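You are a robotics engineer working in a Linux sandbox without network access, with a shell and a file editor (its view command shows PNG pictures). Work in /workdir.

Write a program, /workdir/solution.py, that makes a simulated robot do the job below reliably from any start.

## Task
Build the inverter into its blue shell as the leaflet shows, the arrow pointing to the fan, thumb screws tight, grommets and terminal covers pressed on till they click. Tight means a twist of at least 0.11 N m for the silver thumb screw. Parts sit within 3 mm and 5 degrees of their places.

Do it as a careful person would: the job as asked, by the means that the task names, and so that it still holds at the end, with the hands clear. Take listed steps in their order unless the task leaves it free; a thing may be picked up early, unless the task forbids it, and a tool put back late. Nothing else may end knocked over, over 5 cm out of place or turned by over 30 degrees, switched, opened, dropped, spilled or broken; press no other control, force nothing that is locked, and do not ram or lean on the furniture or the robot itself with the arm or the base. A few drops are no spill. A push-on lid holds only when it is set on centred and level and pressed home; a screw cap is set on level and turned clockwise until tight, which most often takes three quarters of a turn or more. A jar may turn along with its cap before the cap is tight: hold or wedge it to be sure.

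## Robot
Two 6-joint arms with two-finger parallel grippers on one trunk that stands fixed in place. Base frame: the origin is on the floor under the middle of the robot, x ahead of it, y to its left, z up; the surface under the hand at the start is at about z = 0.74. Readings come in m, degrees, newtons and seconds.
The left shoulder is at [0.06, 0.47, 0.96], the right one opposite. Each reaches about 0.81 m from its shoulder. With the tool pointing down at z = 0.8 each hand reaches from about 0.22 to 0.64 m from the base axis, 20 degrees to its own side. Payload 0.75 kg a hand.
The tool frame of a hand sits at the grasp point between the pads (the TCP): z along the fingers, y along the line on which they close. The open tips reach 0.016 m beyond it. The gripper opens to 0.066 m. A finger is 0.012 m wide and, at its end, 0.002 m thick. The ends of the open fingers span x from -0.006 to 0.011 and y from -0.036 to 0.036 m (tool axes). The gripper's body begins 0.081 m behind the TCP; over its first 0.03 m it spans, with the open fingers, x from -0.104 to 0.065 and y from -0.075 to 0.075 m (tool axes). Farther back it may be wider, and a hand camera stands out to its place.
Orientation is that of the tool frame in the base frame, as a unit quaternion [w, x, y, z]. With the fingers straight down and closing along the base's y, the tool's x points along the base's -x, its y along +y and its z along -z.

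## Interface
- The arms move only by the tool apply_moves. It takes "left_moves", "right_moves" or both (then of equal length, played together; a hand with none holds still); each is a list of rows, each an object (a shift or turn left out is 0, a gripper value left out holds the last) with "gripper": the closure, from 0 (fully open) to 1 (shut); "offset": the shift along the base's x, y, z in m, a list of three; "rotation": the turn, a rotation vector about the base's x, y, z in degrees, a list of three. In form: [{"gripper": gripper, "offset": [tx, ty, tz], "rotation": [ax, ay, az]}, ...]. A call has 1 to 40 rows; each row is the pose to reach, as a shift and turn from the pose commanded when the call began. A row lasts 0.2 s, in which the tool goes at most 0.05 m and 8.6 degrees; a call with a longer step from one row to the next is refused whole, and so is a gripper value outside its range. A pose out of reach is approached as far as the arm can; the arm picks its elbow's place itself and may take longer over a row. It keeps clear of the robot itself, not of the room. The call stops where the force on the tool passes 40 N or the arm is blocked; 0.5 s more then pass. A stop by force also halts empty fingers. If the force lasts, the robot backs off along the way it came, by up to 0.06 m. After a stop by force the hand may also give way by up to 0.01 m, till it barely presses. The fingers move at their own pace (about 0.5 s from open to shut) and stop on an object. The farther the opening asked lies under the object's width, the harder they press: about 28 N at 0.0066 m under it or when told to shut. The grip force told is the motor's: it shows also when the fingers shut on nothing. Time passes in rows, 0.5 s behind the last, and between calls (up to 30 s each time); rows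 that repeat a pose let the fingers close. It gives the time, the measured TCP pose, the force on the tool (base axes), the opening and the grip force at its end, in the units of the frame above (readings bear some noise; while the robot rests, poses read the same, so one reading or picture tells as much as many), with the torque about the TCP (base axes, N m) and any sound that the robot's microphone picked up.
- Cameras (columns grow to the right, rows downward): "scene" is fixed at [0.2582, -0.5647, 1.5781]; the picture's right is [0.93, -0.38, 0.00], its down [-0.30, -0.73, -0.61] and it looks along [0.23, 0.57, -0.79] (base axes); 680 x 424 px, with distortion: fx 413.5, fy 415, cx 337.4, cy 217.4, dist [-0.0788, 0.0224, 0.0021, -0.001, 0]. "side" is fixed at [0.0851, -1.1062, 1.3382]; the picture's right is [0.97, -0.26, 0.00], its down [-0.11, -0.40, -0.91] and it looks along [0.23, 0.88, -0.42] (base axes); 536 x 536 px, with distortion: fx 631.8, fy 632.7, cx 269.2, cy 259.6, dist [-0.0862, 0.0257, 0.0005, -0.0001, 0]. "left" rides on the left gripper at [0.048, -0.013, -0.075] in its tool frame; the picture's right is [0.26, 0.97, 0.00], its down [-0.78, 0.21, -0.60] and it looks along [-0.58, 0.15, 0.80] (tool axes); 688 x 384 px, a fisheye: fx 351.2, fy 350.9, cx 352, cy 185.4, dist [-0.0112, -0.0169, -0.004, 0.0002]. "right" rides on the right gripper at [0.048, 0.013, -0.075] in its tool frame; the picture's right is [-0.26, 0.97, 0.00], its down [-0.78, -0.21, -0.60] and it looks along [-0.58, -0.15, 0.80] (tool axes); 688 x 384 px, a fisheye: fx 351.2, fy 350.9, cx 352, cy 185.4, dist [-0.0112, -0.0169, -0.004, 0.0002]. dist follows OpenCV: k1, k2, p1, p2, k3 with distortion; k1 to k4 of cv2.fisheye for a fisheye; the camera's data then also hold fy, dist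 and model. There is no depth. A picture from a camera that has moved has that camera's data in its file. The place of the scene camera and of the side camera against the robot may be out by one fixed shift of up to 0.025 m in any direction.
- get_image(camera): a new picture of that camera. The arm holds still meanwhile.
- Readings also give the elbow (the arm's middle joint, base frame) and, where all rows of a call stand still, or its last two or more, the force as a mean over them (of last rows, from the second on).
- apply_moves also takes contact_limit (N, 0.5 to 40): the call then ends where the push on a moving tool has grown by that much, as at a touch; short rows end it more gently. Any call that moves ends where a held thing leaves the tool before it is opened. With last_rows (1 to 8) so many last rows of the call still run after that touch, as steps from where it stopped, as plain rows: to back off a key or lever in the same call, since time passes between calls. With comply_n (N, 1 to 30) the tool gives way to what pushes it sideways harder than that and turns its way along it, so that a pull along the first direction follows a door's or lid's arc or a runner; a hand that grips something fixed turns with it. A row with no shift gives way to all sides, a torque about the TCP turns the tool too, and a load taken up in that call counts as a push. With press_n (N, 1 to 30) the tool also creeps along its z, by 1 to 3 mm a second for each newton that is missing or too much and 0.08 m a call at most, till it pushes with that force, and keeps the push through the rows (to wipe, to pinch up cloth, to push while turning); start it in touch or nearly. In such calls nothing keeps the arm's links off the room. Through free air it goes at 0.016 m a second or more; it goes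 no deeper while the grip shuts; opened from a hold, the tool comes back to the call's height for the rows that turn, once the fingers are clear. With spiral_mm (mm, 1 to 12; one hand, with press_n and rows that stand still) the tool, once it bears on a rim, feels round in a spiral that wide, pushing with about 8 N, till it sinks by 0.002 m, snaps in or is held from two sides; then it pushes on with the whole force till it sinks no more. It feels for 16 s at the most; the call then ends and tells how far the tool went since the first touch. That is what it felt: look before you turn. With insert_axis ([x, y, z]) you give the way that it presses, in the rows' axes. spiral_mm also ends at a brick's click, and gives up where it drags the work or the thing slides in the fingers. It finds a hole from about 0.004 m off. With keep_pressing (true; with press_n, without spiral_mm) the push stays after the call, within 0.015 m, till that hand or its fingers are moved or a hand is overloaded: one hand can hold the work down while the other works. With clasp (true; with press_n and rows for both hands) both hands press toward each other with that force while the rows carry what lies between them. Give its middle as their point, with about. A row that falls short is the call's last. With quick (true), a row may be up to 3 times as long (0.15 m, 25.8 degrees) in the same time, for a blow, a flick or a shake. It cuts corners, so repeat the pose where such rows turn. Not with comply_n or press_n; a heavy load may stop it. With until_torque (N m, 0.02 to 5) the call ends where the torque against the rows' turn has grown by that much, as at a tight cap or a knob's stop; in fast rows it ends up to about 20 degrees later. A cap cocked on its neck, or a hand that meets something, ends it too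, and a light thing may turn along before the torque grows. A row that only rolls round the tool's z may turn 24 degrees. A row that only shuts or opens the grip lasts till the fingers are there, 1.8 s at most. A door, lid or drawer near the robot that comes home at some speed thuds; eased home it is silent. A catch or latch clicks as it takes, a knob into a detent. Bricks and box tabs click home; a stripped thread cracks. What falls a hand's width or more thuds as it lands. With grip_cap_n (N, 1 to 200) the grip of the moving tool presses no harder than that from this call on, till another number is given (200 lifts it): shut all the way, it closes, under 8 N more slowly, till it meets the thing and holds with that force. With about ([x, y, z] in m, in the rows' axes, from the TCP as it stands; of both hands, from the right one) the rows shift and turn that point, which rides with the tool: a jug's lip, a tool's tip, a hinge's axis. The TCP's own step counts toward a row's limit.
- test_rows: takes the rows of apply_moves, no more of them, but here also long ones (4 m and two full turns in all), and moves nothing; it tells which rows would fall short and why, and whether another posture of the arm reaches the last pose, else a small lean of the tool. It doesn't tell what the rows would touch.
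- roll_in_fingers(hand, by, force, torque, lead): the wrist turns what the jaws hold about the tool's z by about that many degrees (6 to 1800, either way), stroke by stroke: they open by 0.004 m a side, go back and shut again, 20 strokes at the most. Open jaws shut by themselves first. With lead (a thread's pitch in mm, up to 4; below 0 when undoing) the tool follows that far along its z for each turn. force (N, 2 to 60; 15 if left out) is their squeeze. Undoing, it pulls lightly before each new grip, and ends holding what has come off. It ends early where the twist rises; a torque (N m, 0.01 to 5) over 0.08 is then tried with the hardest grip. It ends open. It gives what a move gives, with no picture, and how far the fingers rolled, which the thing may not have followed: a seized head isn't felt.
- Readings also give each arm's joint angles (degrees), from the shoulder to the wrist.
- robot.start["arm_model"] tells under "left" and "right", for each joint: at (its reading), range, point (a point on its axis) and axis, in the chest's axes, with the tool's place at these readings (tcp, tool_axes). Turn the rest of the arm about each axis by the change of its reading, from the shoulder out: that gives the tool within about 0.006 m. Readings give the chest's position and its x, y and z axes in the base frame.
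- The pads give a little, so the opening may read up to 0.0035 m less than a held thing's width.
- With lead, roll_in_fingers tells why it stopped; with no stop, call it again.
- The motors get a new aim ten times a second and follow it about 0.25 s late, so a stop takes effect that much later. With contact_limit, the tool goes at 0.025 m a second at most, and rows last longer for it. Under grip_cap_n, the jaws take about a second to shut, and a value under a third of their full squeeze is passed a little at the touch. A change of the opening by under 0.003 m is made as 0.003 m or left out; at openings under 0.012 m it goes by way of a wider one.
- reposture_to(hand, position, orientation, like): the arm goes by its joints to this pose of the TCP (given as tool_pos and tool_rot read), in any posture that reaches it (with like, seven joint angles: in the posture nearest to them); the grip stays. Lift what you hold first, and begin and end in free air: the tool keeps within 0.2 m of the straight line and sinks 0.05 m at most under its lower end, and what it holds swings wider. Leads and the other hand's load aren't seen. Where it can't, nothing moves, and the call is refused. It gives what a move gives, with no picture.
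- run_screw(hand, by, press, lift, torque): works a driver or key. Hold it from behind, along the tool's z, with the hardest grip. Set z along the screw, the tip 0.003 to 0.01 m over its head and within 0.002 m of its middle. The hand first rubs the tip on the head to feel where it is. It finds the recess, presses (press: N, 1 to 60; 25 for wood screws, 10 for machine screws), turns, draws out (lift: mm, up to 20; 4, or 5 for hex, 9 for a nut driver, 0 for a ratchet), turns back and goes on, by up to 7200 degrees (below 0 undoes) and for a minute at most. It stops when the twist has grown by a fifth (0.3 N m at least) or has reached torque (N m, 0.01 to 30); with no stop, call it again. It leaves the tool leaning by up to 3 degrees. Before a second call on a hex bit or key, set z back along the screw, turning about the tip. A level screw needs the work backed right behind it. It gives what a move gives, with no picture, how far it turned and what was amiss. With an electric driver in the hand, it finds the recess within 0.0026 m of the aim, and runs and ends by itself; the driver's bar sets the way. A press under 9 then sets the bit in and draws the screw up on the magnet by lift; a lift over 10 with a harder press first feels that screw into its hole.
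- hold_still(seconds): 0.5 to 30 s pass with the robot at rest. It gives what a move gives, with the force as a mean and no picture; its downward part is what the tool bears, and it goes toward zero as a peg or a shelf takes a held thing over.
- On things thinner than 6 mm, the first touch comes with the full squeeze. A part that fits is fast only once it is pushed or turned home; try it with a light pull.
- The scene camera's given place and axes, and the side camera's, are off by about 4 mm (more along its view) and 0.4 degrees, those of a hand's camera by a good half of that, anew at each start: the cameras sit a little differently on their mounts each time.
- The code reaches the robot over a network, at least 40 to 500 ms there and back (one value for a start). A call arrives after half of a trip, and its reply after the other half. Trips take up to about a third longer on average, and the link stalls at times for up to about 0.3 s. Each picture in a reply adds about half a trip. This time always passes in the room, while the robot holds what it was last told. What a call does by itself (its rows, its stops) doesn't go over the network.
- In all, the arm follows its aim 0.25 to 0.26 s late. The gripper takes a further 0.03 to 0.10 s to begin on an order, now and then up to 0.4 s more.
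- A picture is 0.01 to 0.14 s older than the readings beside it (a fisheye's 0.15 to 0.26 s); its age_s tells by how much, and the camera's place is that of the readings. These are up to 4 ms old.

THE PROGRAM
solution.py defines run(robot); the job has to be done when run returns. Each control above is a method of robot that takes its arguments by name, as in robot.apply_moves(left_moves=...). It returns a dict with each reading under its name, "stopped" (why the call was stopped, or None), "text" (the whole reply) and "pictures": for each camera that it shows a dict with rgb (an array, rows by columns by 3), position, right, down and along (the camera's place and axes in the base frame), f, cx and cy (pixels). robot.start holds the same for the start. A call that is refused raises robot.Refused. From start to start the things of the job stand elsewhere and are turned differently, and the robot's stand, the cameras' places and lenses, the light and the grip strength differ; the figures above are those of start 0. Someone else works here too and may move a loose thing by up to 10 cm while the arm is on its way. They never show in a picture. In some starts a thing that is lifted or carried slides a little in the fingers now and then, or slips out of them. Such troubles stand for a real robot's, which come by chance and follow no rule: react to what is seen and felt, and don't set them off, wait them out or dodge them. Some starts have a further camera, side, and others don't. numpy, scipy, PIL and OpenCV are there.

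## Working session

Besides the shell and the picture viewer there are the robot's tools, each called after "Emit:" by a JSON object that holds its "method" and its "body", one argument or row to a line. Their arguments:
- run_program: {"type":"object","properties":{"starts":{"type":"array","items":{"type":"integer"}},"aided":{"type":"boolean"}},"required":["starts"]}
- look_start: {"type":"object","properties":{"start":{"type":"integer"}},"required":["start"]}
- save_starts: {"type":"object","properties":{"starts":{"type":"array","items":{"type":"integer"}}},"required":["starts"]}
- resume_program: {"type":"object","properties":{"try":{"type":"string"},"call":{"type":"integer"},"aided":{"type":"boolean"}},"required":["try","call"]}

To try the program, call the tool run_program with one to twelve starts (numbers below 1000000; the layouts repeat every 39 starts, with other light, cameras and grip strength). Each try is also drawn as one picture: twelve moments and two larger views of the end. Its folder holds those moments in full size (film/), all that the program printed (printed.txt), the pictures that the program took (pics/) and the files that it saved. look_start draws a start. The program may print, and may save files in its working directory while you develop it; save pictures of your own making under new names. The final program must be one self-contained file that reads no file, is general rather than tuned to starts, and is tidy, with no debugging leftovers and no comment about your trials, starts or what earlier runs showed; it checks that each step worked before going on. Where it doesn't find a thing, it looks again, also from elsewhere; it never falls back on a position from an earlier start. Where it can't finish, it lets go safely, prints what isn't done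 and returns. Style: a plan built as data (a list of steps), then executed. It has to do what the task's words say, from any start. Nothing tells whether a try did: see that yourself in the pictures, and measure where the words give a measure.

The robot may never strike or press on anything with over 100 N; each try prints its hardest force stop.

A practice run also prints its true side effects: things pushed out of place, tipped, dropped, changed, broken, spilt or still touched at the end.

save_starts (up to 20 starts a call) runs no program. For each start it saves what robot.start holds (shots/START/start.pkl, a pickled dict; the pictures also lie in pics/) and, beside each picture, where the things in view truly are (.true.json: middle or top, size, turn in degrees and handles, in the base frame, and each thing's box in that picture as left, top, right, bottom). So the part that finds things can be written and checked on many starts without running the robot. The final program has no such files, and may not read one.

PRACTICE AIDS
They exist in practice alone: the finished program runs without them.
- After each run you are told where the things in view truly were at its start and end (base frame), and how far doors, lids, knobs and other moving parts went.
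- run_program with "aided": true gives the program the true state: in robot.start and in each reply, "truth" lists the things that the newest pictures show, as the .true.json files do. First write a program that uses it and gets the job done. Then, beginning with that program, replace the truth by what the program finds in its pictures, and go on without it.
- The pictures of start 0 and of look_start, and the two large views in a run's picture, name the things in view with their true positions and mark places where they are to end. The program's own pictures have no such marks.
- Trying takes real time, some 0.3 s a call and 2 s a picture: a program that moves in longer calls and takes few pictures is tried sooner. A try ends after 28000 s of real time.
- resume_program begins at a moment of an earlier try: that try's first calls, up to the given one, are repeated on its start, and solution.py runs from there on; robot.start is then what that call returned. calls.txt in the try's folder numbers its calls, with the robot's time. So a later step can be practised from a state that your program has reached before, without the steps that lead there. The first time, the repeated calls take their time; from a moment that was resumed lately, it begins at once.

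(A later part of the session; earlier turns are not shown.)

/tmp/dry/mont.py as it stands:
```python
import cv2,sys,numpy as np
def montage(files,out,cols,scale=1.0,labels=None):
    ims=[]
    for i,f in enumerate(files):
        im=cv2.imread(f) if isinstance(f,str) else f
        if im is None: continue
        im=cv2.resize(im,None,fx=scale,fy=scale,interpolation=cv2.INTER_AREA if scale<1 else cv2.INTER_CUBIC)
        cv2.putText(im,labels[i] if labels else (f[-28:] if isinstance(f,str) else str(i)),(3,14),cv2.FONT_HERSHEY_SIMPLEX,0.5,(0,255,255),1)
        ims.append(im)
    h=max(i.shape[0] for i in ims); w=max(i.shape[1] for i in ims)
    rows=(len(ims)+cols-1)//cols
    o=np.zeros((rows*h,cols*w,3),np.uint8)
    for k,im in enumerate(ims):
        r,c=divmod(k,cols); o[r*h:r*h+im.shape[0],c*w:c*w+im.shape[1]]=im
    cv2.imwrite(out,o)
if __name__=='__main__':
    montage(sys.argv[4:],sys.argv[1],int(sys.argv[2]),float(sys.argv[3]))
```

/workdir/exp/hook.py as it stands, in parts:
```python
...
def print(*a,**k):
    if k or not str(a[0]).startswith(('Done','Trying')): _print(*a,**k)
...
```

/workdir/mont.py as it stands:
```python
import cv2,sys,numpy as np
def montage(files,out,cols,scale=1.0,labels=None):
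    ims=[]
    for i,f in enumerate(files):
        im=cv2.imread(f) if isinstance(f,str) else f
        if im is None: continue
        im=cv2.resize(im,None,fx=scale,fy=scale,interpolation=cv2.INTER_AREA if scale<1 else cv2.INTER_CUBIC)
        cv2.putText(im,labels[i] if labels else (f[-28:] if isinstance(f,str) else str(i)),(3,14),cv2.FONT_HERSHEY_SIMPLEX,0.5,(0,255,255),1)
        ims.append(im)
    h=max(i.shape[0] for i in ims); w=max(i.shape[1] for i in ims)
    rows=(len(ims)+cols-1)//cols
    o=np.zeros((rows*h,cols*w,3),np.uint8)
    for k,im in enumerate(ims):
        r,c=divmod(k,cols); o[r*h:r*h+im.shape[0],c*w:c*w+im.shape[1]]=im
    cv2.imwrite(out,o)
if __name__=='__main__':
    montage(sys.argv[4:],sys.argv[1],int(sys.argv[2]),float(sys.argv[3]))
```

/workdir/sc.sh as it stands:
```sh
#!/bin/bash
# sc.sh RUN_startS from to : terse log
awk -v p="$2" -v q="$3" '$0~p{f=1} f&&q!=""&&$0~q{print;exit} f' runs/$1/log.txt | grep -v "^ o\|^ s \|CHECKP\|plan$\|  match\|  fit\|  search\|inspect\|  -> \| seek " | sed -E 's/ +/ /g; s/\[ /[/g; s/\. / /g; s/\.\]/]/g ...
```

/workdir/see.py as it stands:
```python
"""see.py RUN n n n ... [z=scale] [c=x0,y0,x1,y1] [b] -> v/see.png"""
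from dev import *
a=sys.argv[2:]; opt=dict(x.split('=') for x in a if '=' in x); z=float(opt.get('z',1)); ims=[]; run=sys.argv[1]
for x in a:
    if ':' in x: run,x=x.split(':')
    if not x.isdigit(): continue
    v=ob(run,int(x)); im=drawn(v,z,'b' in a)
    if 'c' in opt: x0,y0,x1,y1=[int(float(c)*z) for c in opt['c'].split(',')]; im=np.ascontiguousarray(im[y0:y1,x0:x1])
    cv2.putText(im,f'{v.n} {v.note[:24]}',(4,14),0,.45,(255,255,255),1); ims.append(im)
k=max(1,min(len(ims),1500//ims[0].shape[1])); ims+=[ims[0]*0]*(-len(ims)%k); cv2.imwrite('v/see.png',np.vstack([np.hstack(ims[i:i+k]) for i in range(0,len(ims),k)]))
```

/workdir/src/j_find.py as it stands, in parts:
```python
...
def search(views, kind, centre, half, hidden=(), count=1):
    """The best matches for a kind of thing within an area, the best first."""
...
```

```bash
cd /workdir && for s in 3 12; do echo "#### $s"; W=120 X=" wind \| head \|inhand\|shut 1\|entered\|sought" ./sc.sh 035_start$s "STEP upper" "STEP thumb" 75; done
```

```text
#### 3
STEP upper shell 2294
@2378 take scr2[309 -96 755] y46 t0 right tilt 0
@2402 bring scr2 to seat [415.3 -148 808.8]
 rub 2.0 from 8.9 [-2.9 -1.3 2.5 -0.7 0.6 0.4] F [-6.7 -5.1 1.1]
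 sunk True [-2.9 0 4.4 -0.4 22.9 -0.1] F [-5.6 -4.4 -2 ]
 result scr2 True [-0.3 -0.7 0.2 0.1 -1.4 0 ] TO[-0.1 -0.4 1.6] y14 t0
@2686 take scr1[331 -218 747] y36 t90 right tilt 45
@2710 bring scr1 to strip [311.8 -97.1 761.4]
 sunk True [-0.6 1.2 -1.1 0.1 0.4 0.1] F [-0.6 1.2 0.8]
 result scr1 True [-0.2 0.2 -0.1 -1.7 0.3 0 ] true[310 -99 755] y-91 t0
@2741 take scr1[312 -97 755] y1 t2 right tilt 0
@2761 bring scr1 to seat [478.8 -136.7 809 ]
 sunk True [-0.3 0.4 5.1 0.2 -0.1 0.1] F [-2.6 -3 -0.9]
 result scr1 True [-0.5 -0.1 0 -0.3 1.4 0 ] TO[0.4 -1.2 1.6] y37 t0
 TROUBLE (' is not tight',) @ tighten
 result scr1 True [-0.4 -0.2 -0.1 -0.5 1.4 0 ] TO[0.5 -0.2 1.6] y28 t0
@3414 take scr3[607 -145 747] y-49 t90 right tilt 70
@3434 bring scr3 to bench [610 -400 747.4]
 sunk True [-1.1 -0.8 -1.1 -0.1 -0.1 0.3] F [-3.9 0 -1.3]
@3459 take scr3[611 -396 747] y1 t90 right tilt 45
@3478 bring scr3 to strip [311.7 -97.1 761.5]
 sunk True [-0.1 0.1 -0.6 -0.2 -0.1 0 ] F [0.6 2.7 -2.2]
 result scr3 True [-1 3.6 0.1 0 0.5 0 ] true[310 -99 755] y-105 t0
@3513 take scr3[311 -94 755] y1 t1 right tilt 0
@3533 bring scr3 to strip [310.5 4.9 761.4]
 rub 2.0 from 8.6 [-0.9 -0.8 3.4 -0.3 -0.1 0.3] F [-0.5 -1.1 1.3]
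 sunk True [-0.2 1.1 0.7 0.1 -0.1 0.1] F [0.7 2.7 -0.6]
 result scr3 True [-0.1 0.2 -0.4 0.2 -0.7 0 ] true[310 3 755] y76 t0
@3578 take scr3[310 5 755] y1 t0 left tilt 0
@3606 bring scr3 to seat [365.9 44.2 808.6]
 sunk True [0.1 0 4.8 -0.1 0.1 0 ] F [0.7 -1.2 0.5]
 !! 3897.1 stopped in row 6 (left hand): the held thing left the tool
 !! 3916.3 stopped in row 9 (left hand): the held thing left the tool
 TROUBLE ('the fingers did not shut on ',) @ take_head < tighten
 !! 4068.2 stopped in row 5 (left hand): the held thing left the tool
 result scr3 True [0.2 0 -0.6 1.8 -0.3 0 ] TO[-0.6 0.5 1.6] y30 t0
@4235 take scr0[585 196 748] y100 t90 left tilt 110
@4263 bring scr0 to bench [365 125 747.4]
 sunk True [0.8 -0.6 -1.1 0.1 0.1 0.3] F [4.4 -3.4 -1.2]
@4291 take scr0[375 128 747] y-59 t90 right tilt 45
@4318 bring scr0 to strip [311.7 -97.2 761.5]
 rub 2.0 from 2.1 [-1.1 2 1 0.1 -0.1 0.2] F [1 1 6]
 sunk True [-1.2 1.9 0.9 0.4 0.2 -0.4] F [-2.5 3.1 1.5]
 result scr0 True [-3.2 -13.7 0 -1.8 0 0 ] true[341 -73 750] y57 t105
@4384 take scr0[309 -111 755] y1 t2 right tilt 0
 TROUBLE (' is not where it was',) @ sight < close_in < pick < shift_part < fetch
@4505 take scr0[341 -71 747] y-96 t90 right tilt 90
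@4529 bring scr0 to bench [610 -400 747.4]
 sunk True [1.6 4.2 -1.3 0.2 -0.8 -0.3] F [3 0.8 -2.7]
@4557 take scr0[607 -393 747] y2 t90 right tilt 45
@4576 bring scr0 to strip [311.6 -97.2 761.5]
 sunk True [0.5 0.3 -0.6 0.1 0 -0.2] F [-1.6 0.3 0.4]
Traceback (most recent call last):
 File "solution.py", line 2790, in _
 old(Spy(robot)); CALLS['truth']=robot.get_image(camera='scene').get('truth',[])
 ~~~^^^^^^^^^^^^
 File "solution.py", line 2592, in run
 carry_out(cell, stances, steps)
 ~~~~~~~~~^^^^^^^^^^^^^^^^^^^^^^
 File "solution.py", line 2643, in <lambda>
 new=lambda *a,**k: f(old,*a,**k)
 ~^^^^^^^^^^^^
 File "solution.py", line 2763, in _
 try: old(cell,stances,steps)
 ~~~^^^^^^^^^^^^^^^^^^^^
 File "solution.py", line 2568, in carry_out
 berth = Berth(cell, fetch(cell, step))
 ~~~~~^^^^^^^^^^^^
 File "solution.py", line 2643, in <lambda>
 new=lambda *a,**k: f(old,*a,**k)
 ~^^^^^^^^^^^^
 File "solution.py", line 2746, in _
 def _(old,cell,step): checkpoint(cell); return old(cell,step)
 ~~~^^^^^^^^^^^
 File "solution.py", line 2193, in fetch
#### 12
STEP upper shell 1532
@1532 take scr2[365 -186 747] y70 t90 right tilt 45
@1560 bring scr2 to strip [261.3 -149.6 761.5]
 sunk True [0.1 0.1 -1.1 -0.2 -0.3 0.2] F [-2.4 -0.9 0.9]
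 result scr2 True [-0.3 2.9 0 0.3 0.1 0 ] true[261 -149 755] y-61 t0
@1594 take scr2[260 -147 755] y30 t0 right tilt 0
@1615 bring scr2 to seat [368.6 -124.2 808.9]
 rub 2.0 from 8.7 [-0.1 -0.5 6.2 -0.4 0 0.4] F [-2.9 -3.7 6.4]
 rub 3.5 from 6.2 [-1.1 -0.7 0.2 -0.2 0.2 0.4] F [1 -0.2 4.9]
 sunk True [4.6 0.4 3.8 0 5.7 0 ] F [-0.1 0.5 -1.9]
 !! 1680.8 right hand out of reach, approached as far as the arm can: row 7 (row 7: joint 6 at its end (1 is at the shou
@1681 bring scr2 to bench [259.6 -147.2 761.5]
 !! 1694.5 right hand out of reach, approached as far as the arm can: row 1 (row 1: the arm would meet the robot's body;
 TROUBLE ("the right hand was kept back by the robot's own limits",) @ play < steer < glide < enter < work_in < insert <
 result scr2 True [3.1 1.2 0 0 -0.2 0 ] true[261 -152 761] y-120 t90
@1712 take scr2[263 -148 755] y-30 t0 right tilt 0
@1737 bring scr2 to seat [366.8 -127.5 808.9]
 sunk True [-1 0.7 4 0.3 -0.8 0.2] F [-1.8 -1.6 -1.7]
 TROUBLE (' is not to be seen in its hole',) @ take_head < tighten
 TROUBLE (' is not where it was',) @ sight < tighten
@1904 take scr0[333 168 747] y-30 t90 left tilt 90
@1932 bring scr0 to bench [225 -50 747.4]
 sunk True [-1.5 0.3 -2.3 -0.2 0.1 0.1] F [-3.3 10.1 -1.1]
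@1973 take scr0[217 -48 747] y91 t90 right tilt 70
@1996 bring scr0 to bench [610 -400 747.4]
 sunk True [-0.4 0.1 -1.5 -0.1 0 0.2] F [6.3 0 -2.8]
@2023 take scr0[609 -394 747] y3 t90 right tilt 45
@2043 bring scr0 to strip [261.4 -149.5 761.5]
 sunk True [-0.5 -0.2 -0.8 0.1 0.2 -0.3] F [-2.9 0.5 -1.9]
 result scr0 True [-1 3.2 0 -0.2 0 0 ] true[260 -150 755] y-45 t0
@2068 take scr0[259 -147 755] y30 t0 right tilt 0
@2088 bring scr0 to seat [366.7 -127.5 808.9]
 rub 2.0 from 13.2 [-2.9 -2.4 4.8 -0.5 0.5 0.5] F [-1.8 -1.5 1.2]
 sunk True [-3.5 -1.4 2.7 -0.5 19.1 0.1] F [-0.9 0.1 0 ]
 TROUBLE (' is not to be seen in its hole',) @ take_head < tighten
 TROUBLE (' is not where it was',) @ sight < tighten
@2163 take scr0[281 -257 747] y-115 t90 right tilt 90
@2182 bring scr0 to bench [610 -400 747.4]
 sunk True [-0.2 0.4 -1.5 -0.1 0.2 -0.1] F [-5 -0.2 -1.2]
@2210 take scr0[608 -393 747] y-11 t90 right tilt 45
@2231 bring scr0 to strip [261.5 -149.5 761.5]
 sunk True [0.9 0.5 -1.2 0.1 -0.1 0 ] F [3 -0.6 1.6]
 result scr0 True [1.1 0.1 -0.3 -3.1 0.2 0 ] true[261 -148 755] y75 t0
@2256 take scr0[262 -149 755] y30 t3 right tilt 0
@2278 bring scr0 to seat [369.1 -126.9 808.9]
 rub 2.0 from 8.2 [-1.1 -0.3 4.2 -0.1 0.1 0.1] F [-0.1 -0.9 4.3]
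 sunk True [-1.3 0.6 4.6 0.2 -0.4 0 ] F [-4.9 -5.2 -2.6]
 TROUBLE (' is not to be seen in its hole',) @ take_head < tighten
FAILED thumb screw enough
STEP thumb screw 2329
```

```bash
cd /workdir; cat src/p_plan.py src/q_run.py; grep -l roll_in exp/*.py
```

```text
# ---------------------------------------------------------------- the job

@dataclass(eq=False)
class Step:
    """Fill each of the `seats` (poses in the lower shell's frame) with a part of a kind.

    `put` gets the held part into its seat; `secure` makes it fast and checks it.
    `host` is the part that it fits to; `steepest` limits the grasp's tilt; `steadied` asks for the other hand on the case.
    """
    text: str
    kind: Kind
    seats: list
    entry: Entry
    put: callable
    secure: callable
    host: Kind = LOWER
    steepest: int = 90
    steadied: bool = False

    @cached_property
    def fitting(self):
        """For each seat: the part's poses in it and the grasps that have room there, with the cost of their crowding."""
        ways = {id(seat): [(at, k, crowding(grasp, roomy(self.kind, at), built_before(self.kind), self.kind.rise * at[:3, 2]))
                           for at in self.kind.alike(seat)[:self.kind.sides:1 + self.kind.small] for k, grasp in enumerate(self.kind.grasps)
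                           if steepness(grasp) <= self.steepest and (at @ grasp.T)[2, 2] < -0.35] for seat in self.seats}
        return {key: [way for way in found if np.isfinite(way[2])] for key, found in ways.items()}


BOARD_SEAT = shift(z=0.0068)
FAN_SEAT, OUTLET_SEAT = shift(-0.1124, 0, 0.003) @ turn(Z, -90), shift(0.1124, 0, 0.003) @ turn(Z, 90)
END_ENTRY = Entry((0.0266,), 0.04, np.eye(4), (0.35, 0.7, 1.2, 1.5, 0.6, 0.8))
COVER_ENTRY = Entry((0.017,), 0.025, shift(z=-0.0095), (0.4, 0.4, 1.2, 1.5, 1.5, 9))
PLAN = [
    Step("press the grommets into the flanges", GROMMET, [shift(a * 0.07, b * 0.061, 0.0128) for a, b in CORNERS],
         Entry((0.0084,), 0.03, shift(z=-0.0127), (0.5, 0.5, 1.2, 2, 2, 9)), push_on, press_home, steepest=30),
    Step("lay the liner in the lower shell", LINER, [shift(z=0.003)],
         Entry((0.008,), 0.06, np.eye(4), (0.6, 0.8, 1.2, 1.5, 1, 0.8)), lay_liner, check_liner),
    Step("set the circuit board on the liner", BOARD, [BOARD_SEAT],
         Entry((0.023, 0.003), 0.045, np.eye(4), (0.5, 0.7, 1.2, 1, 0.6, 0.5)), set_in, check_fit),
    Step("lay the thermal pad on the heat sink", PAD, [BOARD_SEAT @ shift(-0.022, 0.0298, 0.049)],
         Entry((0.0,), 0.03, np.eye(4), (0.7, 0.6, 1.2, 2, 1.5, 1.2)), set_in, check_fit, host=BOARD),
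    Step("slide the fan end in at the arrow's head", FAN, [FAN_SEAT], END_ENTRY, set_in, check_fit),
    Step("slide the outlet end in", OUTLET, [OUTLET_SEAT], END_ENTRY, set_in, check_fit),
    Step("put the upper shell on", UPPER, [UPPER_SEAT],
         Entry((0.029,), 0.03, np.eye(4), (0.6, 0.35, 1.2, 1, 0.5, 0.25)), set_in, check_lid),
    Step("screw the thumb screws tight", SCREW, [UPPER_SEAT @ shift(a * 0.101, b * 0.0375, 0.0385) for a, b in CORNERS],
         Entry((0.01,), 0.025, SCREW_TIP, (0.35, 0.35, 1.2, 1, 1, 9)), start_screw, tighten, steepest=0),
] + [
    Step("press the %s on" % kind.name, kind, [FAN_SEAT @ shift(x, -0.0185, 0.042) @ turn(X, 90)], COVER_ENTRY, push_on, press_home,
         host=FAN, steadied=True) for kind, x in ((RED_COVER, 0.0271), (BLACK_COVER, -0.0271))
]


def put_back(cell, arm):
    """Put the part that a hand holds back where it was taken from."""
    leg = arm.leg
    if leg.thing.rest:
        site = Site(leg.pick, 0, cell.bench, Entry((0.013,), 0.025, np.eye(4), (0.6, 0.6, 1.2, 1.5, 1.5, 1.5)), leg.thing.rest)
        leg = leg._replace(site=site, place=leg.pick)
    berth = Berth(cell, leg)
    with suppress(Trouble):
        berth.insert()
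    if arm.load:
        berth.let_go()
        berth.confirm()


def clear_away(cell):
    """Get both hands empty and out of the way, as far as that can be done."""
    for arm in cell.arms:
        with suppress(Trouble, cell.robot.Refused):
            if arm.load:
                put_back(cell, arm)
        with suppress(Trouble, cell.robot.Refused):
            arm.busy = arm.load is not None
            cell.park(arm)


def carry_out(cell, stances, steps):
    """Do the first of the steps. After a trouble the hands are cleared and the rest of the step is planned anew."""
    step, case, berth, troubles = steps[0], cell.one(LOWER), None, 0
    while berth or free_seats(cell, step):
        try:
            if troubles and not case.lost:
                cell.look_at(case.middle, 0.25)
            for thing in cell.things:
                if thing.lost and thing.kind not in (RACK, STAND) and not seek(cell, thing) and thing.kind in (step.kind, LOWER, STRIP):
                    raise Trouble("the %s is nowhere to be seen" % thing.name)
            if berth is None or berth.thing.seat is None:
                stand_case(cell, stances, steps)
                berth = Berth(cell, fetch(cell, step))
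                step.put(berth)
            step.secure(berth)
            berth = None
        except (Trouble, cell.robot.Refused) as trouble:
            troubles += 1
            if troubles > 5 + len(step.seats):
                raise
            print("Trying again to %s: %s." % (step.text, trouble))
            if cell.attempt:
                cell.attempt[0].spoilt.append(cell.attempt[1])
            clear_away(cell)
            cell.attempt = None
    for arm in cell.arms:
        arm.spoilt.clear()


def run(robot):
    cell, steps = Cell(robot), list(PLAN)
    try:
        calibrate(cell)
        survey(cell)
        stances = Stances(cell)
        while steps:
            carry_out(cell, stances, steps)
            print("Done:", steps.pop(0).text)
    except (Trouble, robot.Refused) as trouble:
        print("Giving up: %s." % trouble)
    clear_away(cell)
    for step in steps:
        print("Not done:", step.text)
exp/e5.py
```

```bash
cd /workdir && for s in 0 1 2 3 6 8 9 12; do echo "#### $s"; awk '/STEP upper/{f=1} f' runs/035_start$s/log.txt | python3 -c "
import sys,re
o=[]
for l in sys.stdin:
    w=l.split()
    if 'to seat' in l and 'scr' in l: o.append('\n'+w[1]+' '+w[5])
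    elif w[:1]==['wind']: o.append(f'{float(w[2])*100:.0f},{float(w[3])*100:.0f}'+('' if int(w[1])>250 else 's'))
    elif w[:1]==['head']:
        m=re.search(r'TRUEOFF\[(.*?)\] y(\S+)',l); e=re.search(r'head \[(.*?)\]',l).group(1).split()
        o.append('|'+(m.group(1).split()[2]+'/'+m.group(2) if m else '?')+'('+e[2]+')')
    elif 'left the tool' in l and '!!' in l: o.append('LEFT')
    elif 'TROUBLE' in l and 'screw' in l and 'nowhere' not in l: o.append('['+l.split('screw')[1][:18]+']')
print(' '.join(o))
"; done
```

```text
#### 0
[ is not where it w] 
t=1398 scr3 0,4 |4.6/15(2.6) 6,7 |4.6/5(1.) 6,6 |3.6/-6(-0.6) 2,4 |3.6/-10(-1.2) 5,2 |2.6/-15(-1.6) 6,6 |2.6/-25(-2.) 4,3 |1.6/-35(-2.6) 4,11 |1.6/-18(-3.) 5,8 |1.6/-22(-3.2) 11,17 |1.6/-26(-3.4) 10,17s |1.6/-28(-2.7) 12,12s [ is not tight',) @] |1.6/-31(-2.4) 8,10 [ is not to be seen] [ is not where it w]
#### 1

t=1034 scr0 5,4 [ is not where it w] 
t=1542 scr1 0,-4 [',) @ take_head < ] [ is not where it w] 
t=1809 scr2 LEFT [ < carry_out
] [ has left the fing] 
t=2015 scr3 7,2 |5.6/-2(0.6) 1,5 |4.6/-3(1.1) 3,1 |4.6/-8(1.2) 0,8 |3.6/-18(1.1) 2,6 |3.6/-28(1.4) 6,5 |2.6/-36(1.3) 7,7 |2.6/-44(0.6) 7,6 |1.6/35(0.) 1,14 |1.6/-24(-0.2) 10,8s |1.6/-26(-0.2) 7,10 |1.6/-30(-0.3) 13,5 |1.6/-34(-0.3) 17,10s |1.6/-36(-0.3) 11,8s |1.6/-37(-0.3) 14,6 |1.6/-40(-0.6) 13,9s |1.6/-42(-0.7) 2,11s |1.6/-43(-0.5) LEFT |1.6/-45(-0.2) LEFT [ is not to be seen]
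#### 2

t=933 scr3 7,1 |4.6/22(2.3) 2,1 |4.6/15(2.) 4,6 |3.6/5(1.7) -2,4 |3.6/-5(1.3) 0,1 |2.6/-13(0.9) -1,4 |1.6/-21(0.5) 2,2 |1.6/-31(-0.2) 7,15 |1.6/5(0.3) 13,7s |1.6/2(0.) 9,10s |1.6/-1(-0.3) 17,18 |1.6/-6(-0.2) 17,11s 
t=1275 scr1 -7,-6 [ is not where it w]
#### 3

t=2402 scr2 5,5 |4.6/-8(3.8) 8,8 |4.6/-14(3.8) 4,-2 |3.6/-23(3.7) 5,3 |3.6/-33(3.3) 2,7 |2.6/-40(2.8) -1,5 |2.6/42(2.4) 0,4 |1.6/32(1.1) 7,12 |1.6/28(0.9) 17,10s |1.6/17(0.7) 9,14s |1.6/15(0.3) 15,16s 
t=2761 scr1 4,3 |5.6/-12(2.9) 3,3 |4.6/-20(2.4) 6,0 |4.6/-34(1.8) 3,2 |3.6/-39(1.4) 1,3 |3.6/42(0.7) 3,1 |2.6/32(0.1) 8,2 |1.6/24(-0.5) 2,3 |1.6/15(-1.1) 6,9 |1.6/-32(-1.5) 16,11 |1.6/-36(-0.8) 16,8s |1.6/-38(-0.5) 14,9s |1.6/-40(-0.3) 14,5s |1.6/-42(-0.3) 13,10s |1.6/-44(-0.2) 16,9s |1.6/44(-0.2) 12,3s |1.6/43(-0.2) 13,9s |1.6/42(-0.3) 7,14s |1.6/41(-0.5) 5,15s |1.6/39(-0.4) 3,14s |1.6/38(-0.4) 9,12s [ is not tight',) @] |1.6/37(-0.5) 9,12 |1.6/34(-0.4) 10,17s |1.6/33(-0.4) 7,18s |1.6/31(-0.2) 9,14s |1.6/30(-0.2) 18,15s 
t=3606 scr3 2,5 |4.6/-29(2.6) 8,5 |4.6/-38(2.7) 1,1 |3.6/-45(2.7) 2,4 |3.6/35(2.5) 4,8 |2.6/25(2.4) 2,4 |1.6/20(1.9) 3,9 |1.6/12(1.4) 2,10 |1.6/-30(1.) 13,11 |1.6/-36(0.2) 12,7s |1.6/-38(-0.3) 17,3s |1.6/-40(-0.5) 14,8s |1.6/-42(-0.7) 14,7s |1.6/-44(-0.8) 11,1s |1.6/-45(-0.2) 14,10 |1.6/42(-0.7) 4,6s |1.6/41(-0.1) LEFT |0.6/39(-0.2) LEFT [',) @ take_head < ] |1.6/41(-0.3) 6,17 |1.6/37(-0.9) LEFT |1.6/36(-0.7) 13,10s |1.6/35(-0.5) 8,15s |1.6/34(-0.7) 10,18s |1.6/32(-0.7) 10,13s |1.6/31(-0.7) 13,17s [ is not where it w]
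#### 6

t=622 scr0 7,-5 [ is not where it w] 
t=1065 scr1 7,5 |4.6/-26(2.1) 4,3 |4.6/-31(2.4) -1,-2 |3.6/-38(2.) 5,7 |3.6/39(1.8) 2,5 |2.6/31(1.5) 1,4 |2.6/27(1.) 3,6 |1.6/18(0.5) 3,9 |1.6/35(0.1) LEFT |1.6/34(-0.2) 17,14 |1.6/8(-0.8) LEFT |1.6/8(-1.) 15,15s [',) @ fetch < carr] [',) @ fetch < carr]
#### 8

t=2883 scr2 21,3 [ is not where it w] 
t=3088 scr0 -1,-6 [ is not to be seen] [ is not where it w] 
t=3312 scr0 -1,6 [ is not where it w] [ is not where it w]
#### 9

t=1788 scr0 6,7 [ is not where it w] 
t=2128 scr1 18,0 [ is not to be seen] [ is not where it w] [ lies otherwise th] 
t=2661 scr2 1,-1 |4.6/-3(2.1) -2,7 |4.6/-8(2.1) -5,9 |3.6/-17(2.2) -3,4 |3.6/-29(1.9) -3,-2 |2.6/-35(1.7) 3,6 |2.6/-39(1.2) 2,1 |1.6/40(0.5) -2,4 |1.6/-25(0.) 9,17 |1.6/-40(-0.2) 10,6s |1.6/-41(-0.5) 8,7 |1.6/-44(-0.6) LEFT [ is not to be seen] |1.6/44(-1.1) 6,11 |1.6/35(-1.3) 10,14 |1.6/33(-0.8) 14,19s [ as they should',)] [ is not where it w]
#### 12

t=1615 scr2 [ < carry_out < run] 
t=1737 scr2 4,3 [ is not to be seen] [ is not where it w] 
t=2088 scr0 4,2 [ is not to be seen] [ is not where it w] 
t=2278 scr0 5,5 [ is not to be seen]
```

```bash
cd /workdir && f() { awk -v p="t=$2 " '$0~p{f=1} f{print} f&&/TROUBLE/{exit}' runs/035_start$1/log.txt | grep -v "^ s" | sed -E 's/ +/ /g; s/ (strip|rack|gro[0-9]|stand|blk|red|liner|out|fan):[0-9.\/()]+//g' | cut -c1-130; }; f 2 1275; f 1 1034; f 1 1542; f 9 1788; f 9 2128; f 8 2883; f 8 3088; f 12 2278
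```

```text
== t=1275 c=705 cpu=101 bring scr1 to seat [433.4 61. 808.9] q [ 46.2 46.4 63.3 4.4 66.4 136.3]
 o185 l scr1:0.48/5.5 low:1.00/0.8 up:0.41/0.8 |
 o186 l scr1:0.79/4.0 low:1.00/0.6 up:0.49/0.6 | 
 o187 l scr1:0.66/0.2 low:0.86/0.7 up:0.65/0.6 | 
 entered 0.01 [-0.7 -1.6 5.7 -0.3 1. 2.9] F [-5.1 3.2 -1.4] gap 13.3
 o188 l scr1:0.75/1.0 low:0.85/1.8 | up:0.30(132)
 sunk True [2.2 1.4 3.7 0.1 2.1 0.5] F [ 5. -3.6 -1. ] gap 13.3
 wind 280 -0.070 -0.060 gap 13.4 F [-3.9 3. 1.5]
 o189 l low:0.77/3.1 pad:0.42/0.9 | scr1:0.16(106) up:0.10(114)
 TROUBLE ('the thumb screw is not where it was',) @ sight < tighten < carry_out < run < <module> < _run_code < _run_module_as_main
== t=1034 c=443 cpu=96 bring scr0 to seat [406.2 -78.5 808.7] q [ 50.8 41.2 73.2 -8. 63.5 -136.9]
 o133 r scr0:0.46/0.1 low:0.77/1.2 | up:0.13(219)
 o134 r scr0:0.45/0.0 low:0.83/0.1 | up:0.15(203)
 o135 r scr0:0.48/0.5 low:0.77/0.2 | up:0.17(190)
 entered 0.01 [ 1. 0. 7.9 -0.3 0.6 0.9] F [ 0.9 1.5 -1.1] gap 13.7
 rub 2.0 from 7.9 [ 1.8 0.4 7.1 0.1 -0.6 0.3] F [2.2 3.6 9.6] gap 13.5
 o136 r scr0:0.42/0.2 low:0.78/0.7 | up:0.17(162)
 rub 3.5 from 7.1 [ 0.5 -3.3 0.3 -0.7 0.1 0.4] F [-4.3 -5.8 -0.4] gap 13.3
 o137 r scr0:0.69/6.0 low:0.75/0.4 | up:0.29(182)
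 sunk True [-2.9 0.8 5.1 0.1 20. -0.8] F [ 0.1 -0.3 -0.7] gap 13.3
 wind 280 0.050 0.040 gap 13.3 F [-0.5 -1.3 0.3]
 o138 r low:0.94/1.5 up:0.44/1.8 | scr0:0.07(106)
 TROUBLE ('the thumb screw is not where it was',) @ sight < tighten < carry_out < run < <module> < _run_code < _run_module_as_main
== t=1542 c=666 cpu=129 bring scr1 to seat [332.6 109.7 808.1] q [ 48.9 23.2 105.6 14.6 38.5 140.1]
 o212 l scr1:0.67/0.0 low:0.94/2.7 up:0.57/2.6 scr2:0.59/4.1 scr3:0.63/3.7 |
 o213 l scr1:0.55/0.1 low:1.00/0.6 up:0.61/0.6 scr2:0.66/0.4 | scr3:0.41(120)
 o214 l scr1:0.65/0.1 low:1.00/0.3 up:0.57/0.3 scr2:0.69/0.2 scr3:0.58/0.2 | 
 entered 0.01 [ 0.4 -0. 10.1 -0.3 0. 0. ] F [-1.3 1. 2.8] gap 13.3
 rub 2.0 from 9.6 [-1.2 1.1 6.9 0.3 -0.2 0.2] F [ 3.8 -2.1 8.2] gap 13.3
 o215 l scr1:0.66/2.5 low:1.00/0.6 up:0.41/0.6 scr2:0.57/0.3 scr3:0.52/0.3 | 
 rub 3.5 from 9.4 [-4. -0.7 2.1 -0.1 0.7 0. ] F [-0.3 1.9 3.6] gap 13.3
 o216 l scr1:0.59/1.8 low:1.00/0.3 scr2:0.69/0.6 | up:0.27(44) scr3:0.38(126)
 sunk True [ 1.7 0.1 3.1 -0.2 5.8 0. ] F [ 2.6 -2.4 -0.6] gap 13.3
 wind 280 0.000 -0.040 gap 13.3 F [ 0.2 -2.6 2.4]
 o217 l scr1:0.48/4.2 scr2:0.71/3.7 scr3:0.47/3.3 | low:0.00(44) up:0.15(55)
 TROUBLE ('the fingers did not shut on the thumb screw',) @ take_head < tighten < carry_out < run < <module> < _run_code
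== t=1788 c=847 cpu=140 bring scr0 to seat [ 374.9 -124.4 809.1] q [ 45.8 32.9 87.2 5.4 63. -141. ]
 o356 r scr0:0.30/0.1 low:0.87/2.2 up:0.57/1.9 scr1:0.63/1.7 scr2:0.58/1.5 scr3:0.53/1.5 | 
 o357 r scr0:0.32/0.0 low:0.80/0.5 up:0.58/0.5 scr1:0.67/0.1 scr2:0.46/0.2 | scr3:0.43(82)
 o358 r scr0:0.34/3.3 low:0.76/0.4 up:0.65/0.3 scr1:0.67/0.3 scr2:0.54/0.3 scr3:0.88/0.3 | 
 entered 0.01 [ 0.4 -0.2 10.8 -0.3 0.4 1.1] F [1.4 2.5 4.6] gap 13.4
 rub 2.0 from 10.7 [ 1.4 -1.3 9.9 -0.1 -0.3 0.1] F [ 4. 3.5 12. ] gap 13.4
 o359 r scr0:0.49/1.8 low:0.86/0.2 up:0.40/0.1 scr2:0.48/0.3 scr3:0.76/0.5 | scr1:0.41(138)
 rub 3.5 from 8.1 [ 0.5 -0.4 5.8 -0.2 -0.4 1.1] F [ 2.7 3.3 11.7] gap 13.4
 o360 r scr0:0.77/3.6 low:0.86/0.9 up:0.99/0.9 scr2:0.47/0.9 | scr1:0.42(168) scr3:0.23(86)
 sunk True [-1.4 0.5 5.5 0.5 15.8 -0.2] F [-2.1 -2.5 -0.3] gap 13.4
 wind 280 0.060 0.070 gap 13.4 F [-0.1 -0.3 0.6]
 o361 r low:0.92/2.8 scr2:0.55/1.5 | scr0:0.26(104) up:0.31(152) scr1:0.43(28)
 TROUBLE ('the thumb screw is not where it was',) @ sight < tighten < carry_out < run < <module> < _run_code < _run_module_as_main
== t=2128 c=1011 cpu=164 bring scr1 to seat [ 372.5 -125. 809.1] q [ 48.1 29.9 93.5 -0.5 54.4 -137. ]
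 o422 r scr1:0.44/0.1 low:0.91/2.5 up:0.87/2.4 | scr2:0.33(149) scr3:0.29(92)
 o423 r scr1:0.36/0.1 low:0.95/0.5 up:0.93/0.4 | scr2:0.38(147) scr3:0.41(86)
 o424 r scr1:0.46/4.1 low:0.95/0.4 up:0.92/0.4 | scr2:0.30(148) scr3:0.37(84)
 entered 0.01 [ 0.2 -1.3 8.6 -0.3 1. 11.4] F [-1.3 -2.4 0.8] gap 13.4
 rub 2.0 from 8.2 [ 0.6 -1.5 5.8 -0.5 -0.1 0.5] F [ 1.7 2.4 11.3] gap 13.4
 o425 r scr1:0.47/1.5 low:0.70/1.1 up:0.54/1.2 scr2:0.57/1.6 scr3:0.66/1.2 |
 rub 3.5 from 6.2 [-1.1 -1.1 2.3 -0.3 0.1 0.2] F [-0.1 2.6 8. ] gap 13.4
 o426 r scr1:0.53/1.2 low:0.93/2.7 up:0.84/2.8 scr2:0.52/0.5 scr3:0.58/0.2 |
 sunk True [ 0.5 -2.1 3.3 0.1 6.6 -0.5] F [ 3.2 5.1 -1.1] gap 13.4
 wind 280 0.180 0.000 gap 13.4 F [-0.4 -1.3 3.4]
 o427 r low:0.97/1.2 up:0.66/1.1 | scr1:0.09(108) scr2:0.22(55)
 o428 r low:0.92/0.7 up:0.90/0.8 scr3:0.74/0.4 | scr1:0.00(110)
 TROUBLE ('the thumb screw is not to be seen in its hole',) @ take_head < tighten < carry_out < run < <module> < _run_code
== t=2883 c=1448 cpu=256 bring scr2 to seat [ 435.5 -144.4 808.5] q [ 44.3 33.7 87.7 -9.5 53.1 -123.5]
 o596 r scr2:0.55/0.1 low:0.83/2.7 up:0.90/2.8 | 
 o597 r scr2:0.46/4.0 low:0.72/0.6 up:0.82/0.3 | 
 o598 r scr2:0.57/1.8 low:0.90/0.1 up:0.97/0.1 | 
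 entered 0.01 [ 0.4 -0.3 8.5 -0.8 0.8 5.3] F [-4.4 -6.2 -0.7] gap 13.7
 rub 2.0 from 8.6 [ 0.1 -1.3 5.4 -0.3 -0. 0.2] F [-0.6 -0.1 7. ] gap 13.7
 o599 r low:0.84/0.4 up:0.84/0.5 | scr2:0.20(83)
 sunk True [ 0. -0.5 4.3 0. 0. 0. ] F [1.3 2.4 0. ] gap 13.7
 wind 280 0.210 0.030 gap 13.4 F [-4.1 -3. 4.4]
 o600 r low:0.93/0.1 | scr2:0.00(107) up:0.33(248)
 TROUBLE ('the thumb screw is not where it was',) @ sight < tighten < carry_out < run < <module> < _run_code < _run_module_as_main
== t=3088 c=1550 cpu=270 bring scr0 to seat [ 435. -144.9 808.5] q [ 41.9 36.7 81.6 -3.3 60.6 -136.8]
 o623 r scr0:0.56/0.1 low:0.72/1.3 up:0.47/1.3 scr2:0.64/1.1 |
 o624 r scr0:0.46/0.0 low:0.72/0.5 up:0.42/0.5 scr2:0.66/0.4 |
 o625 r scr0:0.47/0.0 low:0.76/0.3 up:0.50/0.3 scr2:0.61/0.3 |
 entered 0.01 [ 0. -0. 10.4 0.3 0.1 0.2] F [-5.4 -4.3 -1.3] gap 13.7
 rub 2.0 from 10.6 [ 0.8 -0.6 10. 0. -0.1 0.2] F [ 3.4 2.7 11.9] gap 13.7
 o626 r scr0:0.45/0.1 low:0.77/0.2 up:0.51/0.2 scr2:0.57/0.3 |
 rub 3.5 from 10.3 [ 2. -2. 7.6 -0.1 -0.5 0. ] F [ 5.2 3.3 10.6] gap 13.4
 o627 r scr0:0.79/5.2 low:0.80/0.1 up:0.43/0.1 | scr2:0.41(32)
 rub 5.0 from 7.6 [ 2.2 -2.2 1.6 -0.3 0. 0.6] F [ 2.5 -0.8 6.7] gap 13.4
 o628 r scr0:0.64/1.7 low:0.91/2.5 up:0.91/2.6 | 
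 sunk True [ 4. 0.9 4.1 0.5 1.4 -0.2] F [ 0.5 0.5 -2.1] gap 13.4
 wind 280 -0.010 -0.060 gap 13.4 F [-2.8 -2.3 2.3]
 o629 r low:0.90/0.8 up:0.67/0.8 | scr0:0.05(110) scr2:0.31(140)
 o630 r low:0.87/0.8 up:0.83/0.8 | scr0:0.00(111) scr2:0.07(42)
 TROUBLE ('the thumb screw is not to be seen in its hole',) @ take_head < tighten < carry_out < run < <module> < _run_code
== t=2278 c=1126 cpu=200 bring scr0 to seat [ 369.1 -126.9 808.9] q [ 49.9 28.2 97.2 -6.2 48.6 -134.8]
 o331 r scr0:0.62/0.2 low:0.83/1.0 up:0.87/1.1 |
 o332 r scr0:0.75/0.1 low:0.71/0.3 up:0.83/0.3 |
 o333 r scr0:0.71/0.1 low:0.66/0.1 up:0.84/0.1 |
 entered 0.01 [-0.4 -0.2 8.1 -0. -0.7 -1.5] F [-3.4 -3.1 -2.6] gap 13.3
 rub 2.0 from 8.2 [-1.1 -0.3 4.2 -0.1 0.1 0.1] F [-0.1 -0.9 4.3] gap 13.3
 o334 r scr0:0.52/0.7 low:0.66/0.9 up:0.71/0.8 |
 sunk True [-1.3 0.6 4.6 0.2 -0.4 0. ] F [-4.9 -5.2 -2.6] gap 13.3
 wind 280 0.050 0.050 gap 13.3 F [-1.1 1.2 1.6]
 o335 r low:0.82/2.0 up:0.72/2.1 | scr0:0.16(106)
 o336 r low:0.81/1.4 up:0.58/1.4 | scr0:0.01(106)
 TROUBLE ('the thumb screw is not to be seen in its hole',) @ take_head < tighten < carry_out < run < <module> < _run_code
```

```bash
cd /workdir && python see.py 035_start12 331 333 334 335 035_start2:185 186 188 189 035_start1:133 135 136 137 035_start9:356 358 359 360 035_start8:596 598 599 600 z=2.2 c=250,50,420,190
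```

```text
(no output)
```

View /workdir/v/see.png

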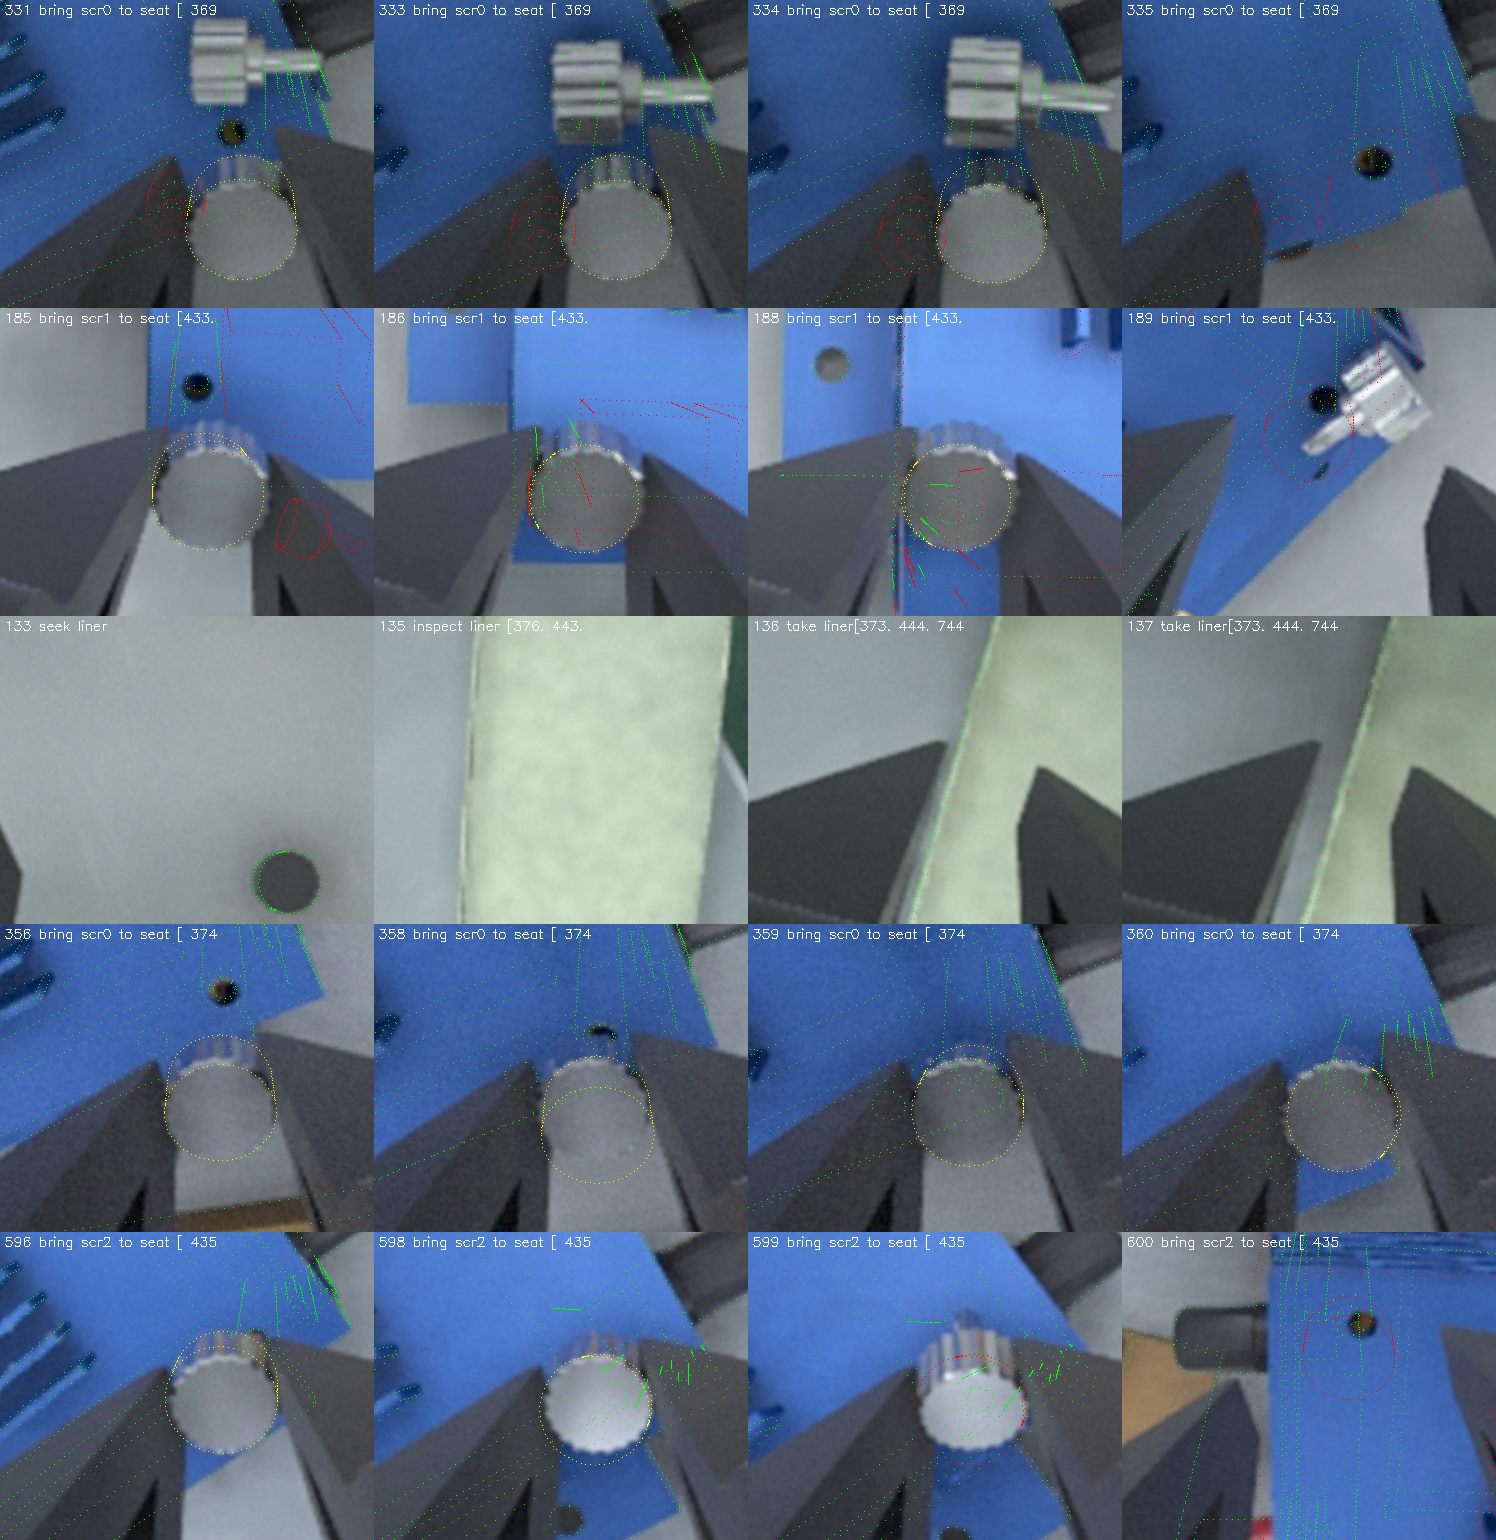

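```bash
cd /workdir && sed -i 's#runs/{run}\*/o{n:03d}.pkl\x27)\[0\],\x27rb\x27)); p=dict(d\[\x27pic\x27\]); p\[\x27rgb\x27\]=cv2.imdecode(p\[\x27rgb\x27\],1)$#runs/{run}/o{n:03d}.pkl\x27)[0],\x27rb\x27)); p=dict(d[\x27pic\x27]); p[\x27rgb\x27]=cv2.imdecode(p[\x27rgb\x27],1)#' dev.py; grep -c 'runs/{run}/o' dev.py; echo "### 21"; W=330 ./sc.sh 035_start21 "surveyed" "" 14; echo "### 9 liner"; W=150 ./sc.sh 035_start9 "take liner" "STEP liner" 40; echo "### 1 liner";  W=150 ./sc.sh 035_start1 "take liner" "STEP liner" 22
```

```text
2
### 21
@77 surveyed low[437 163 770] y-78 t0 up[297 -194 761] y95 t0 liner lost board lost fan[462 -101 772] y180 t2 out[464 -170 770] y1 t1 rack[464 -141 748] y0 t0 stand lost strip lost pad lost red lost blk lost gro0 lost gro1 lost gro2 lost gro3 lost scr0 lost scr1 lost scr2 lost scr3 lost
 sought liner lost true[425 395 758] y-90 t0
 sought board lost true[323 475 764] y-3 t0
 sought strip lost 
 TROUBLE ('the strip is nowhere to be seen',) @ carry_out
 sought liner lost true[425 395 758] y-90 t0
 sought board lost true[323 475 764] y-3 t0
 sought strip lost 
 TROUBLE ('the strip is nowhere to be seen',) @ carry_out
 sought liner lost true[425 395 758] y-90 t0
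 sought board lost true[323 475 764] y-3 t0
 sought strip lost 
 TROUBLE ('the strip is nowhere to be seen',) @ carry_out
 sought liner lost true[425 395 758] y-90 t0
### 9 liner
@305 take liner[430 242 759] y89 t0 left tilt 0
 shut 0.0 [-0.1 0.4 0.6 0.1 -0.2 0 ] liner[430 242 759] y-91 t0 true[425 245 758] y-90 t0
 TROUBLE ('the liner has left the fingers',) @ check_load < pick < fetch
 !! 338.2 heard: thud, thud, thud
 sought liner lost true[356 522 2] y-22 t0
 TROUBLE ('the liner is nowhere to be seen',) @ carry_out
 sought liner lost true[356 522 2] y-22 t0
 TROUBLE ('the liner is nowhere to be seen',) @ carry_out
 sought liner lost true[356 522 2] y-22 t0
 TROUBLE ('the liner is nowhere to be seen',) @ carry_out
 sought liner lost true[356 522 2] y-22 t0
 TROUBLE ('the liner is nowhere to be seen',) @ carry_out
 sought liner lost true[356 522 2] y-22 t0
 TROUBLE ('the liner is nowhere to be seen',) @ carry_out
FAILED liner enough
STEP liner 851
### 1 liner
```

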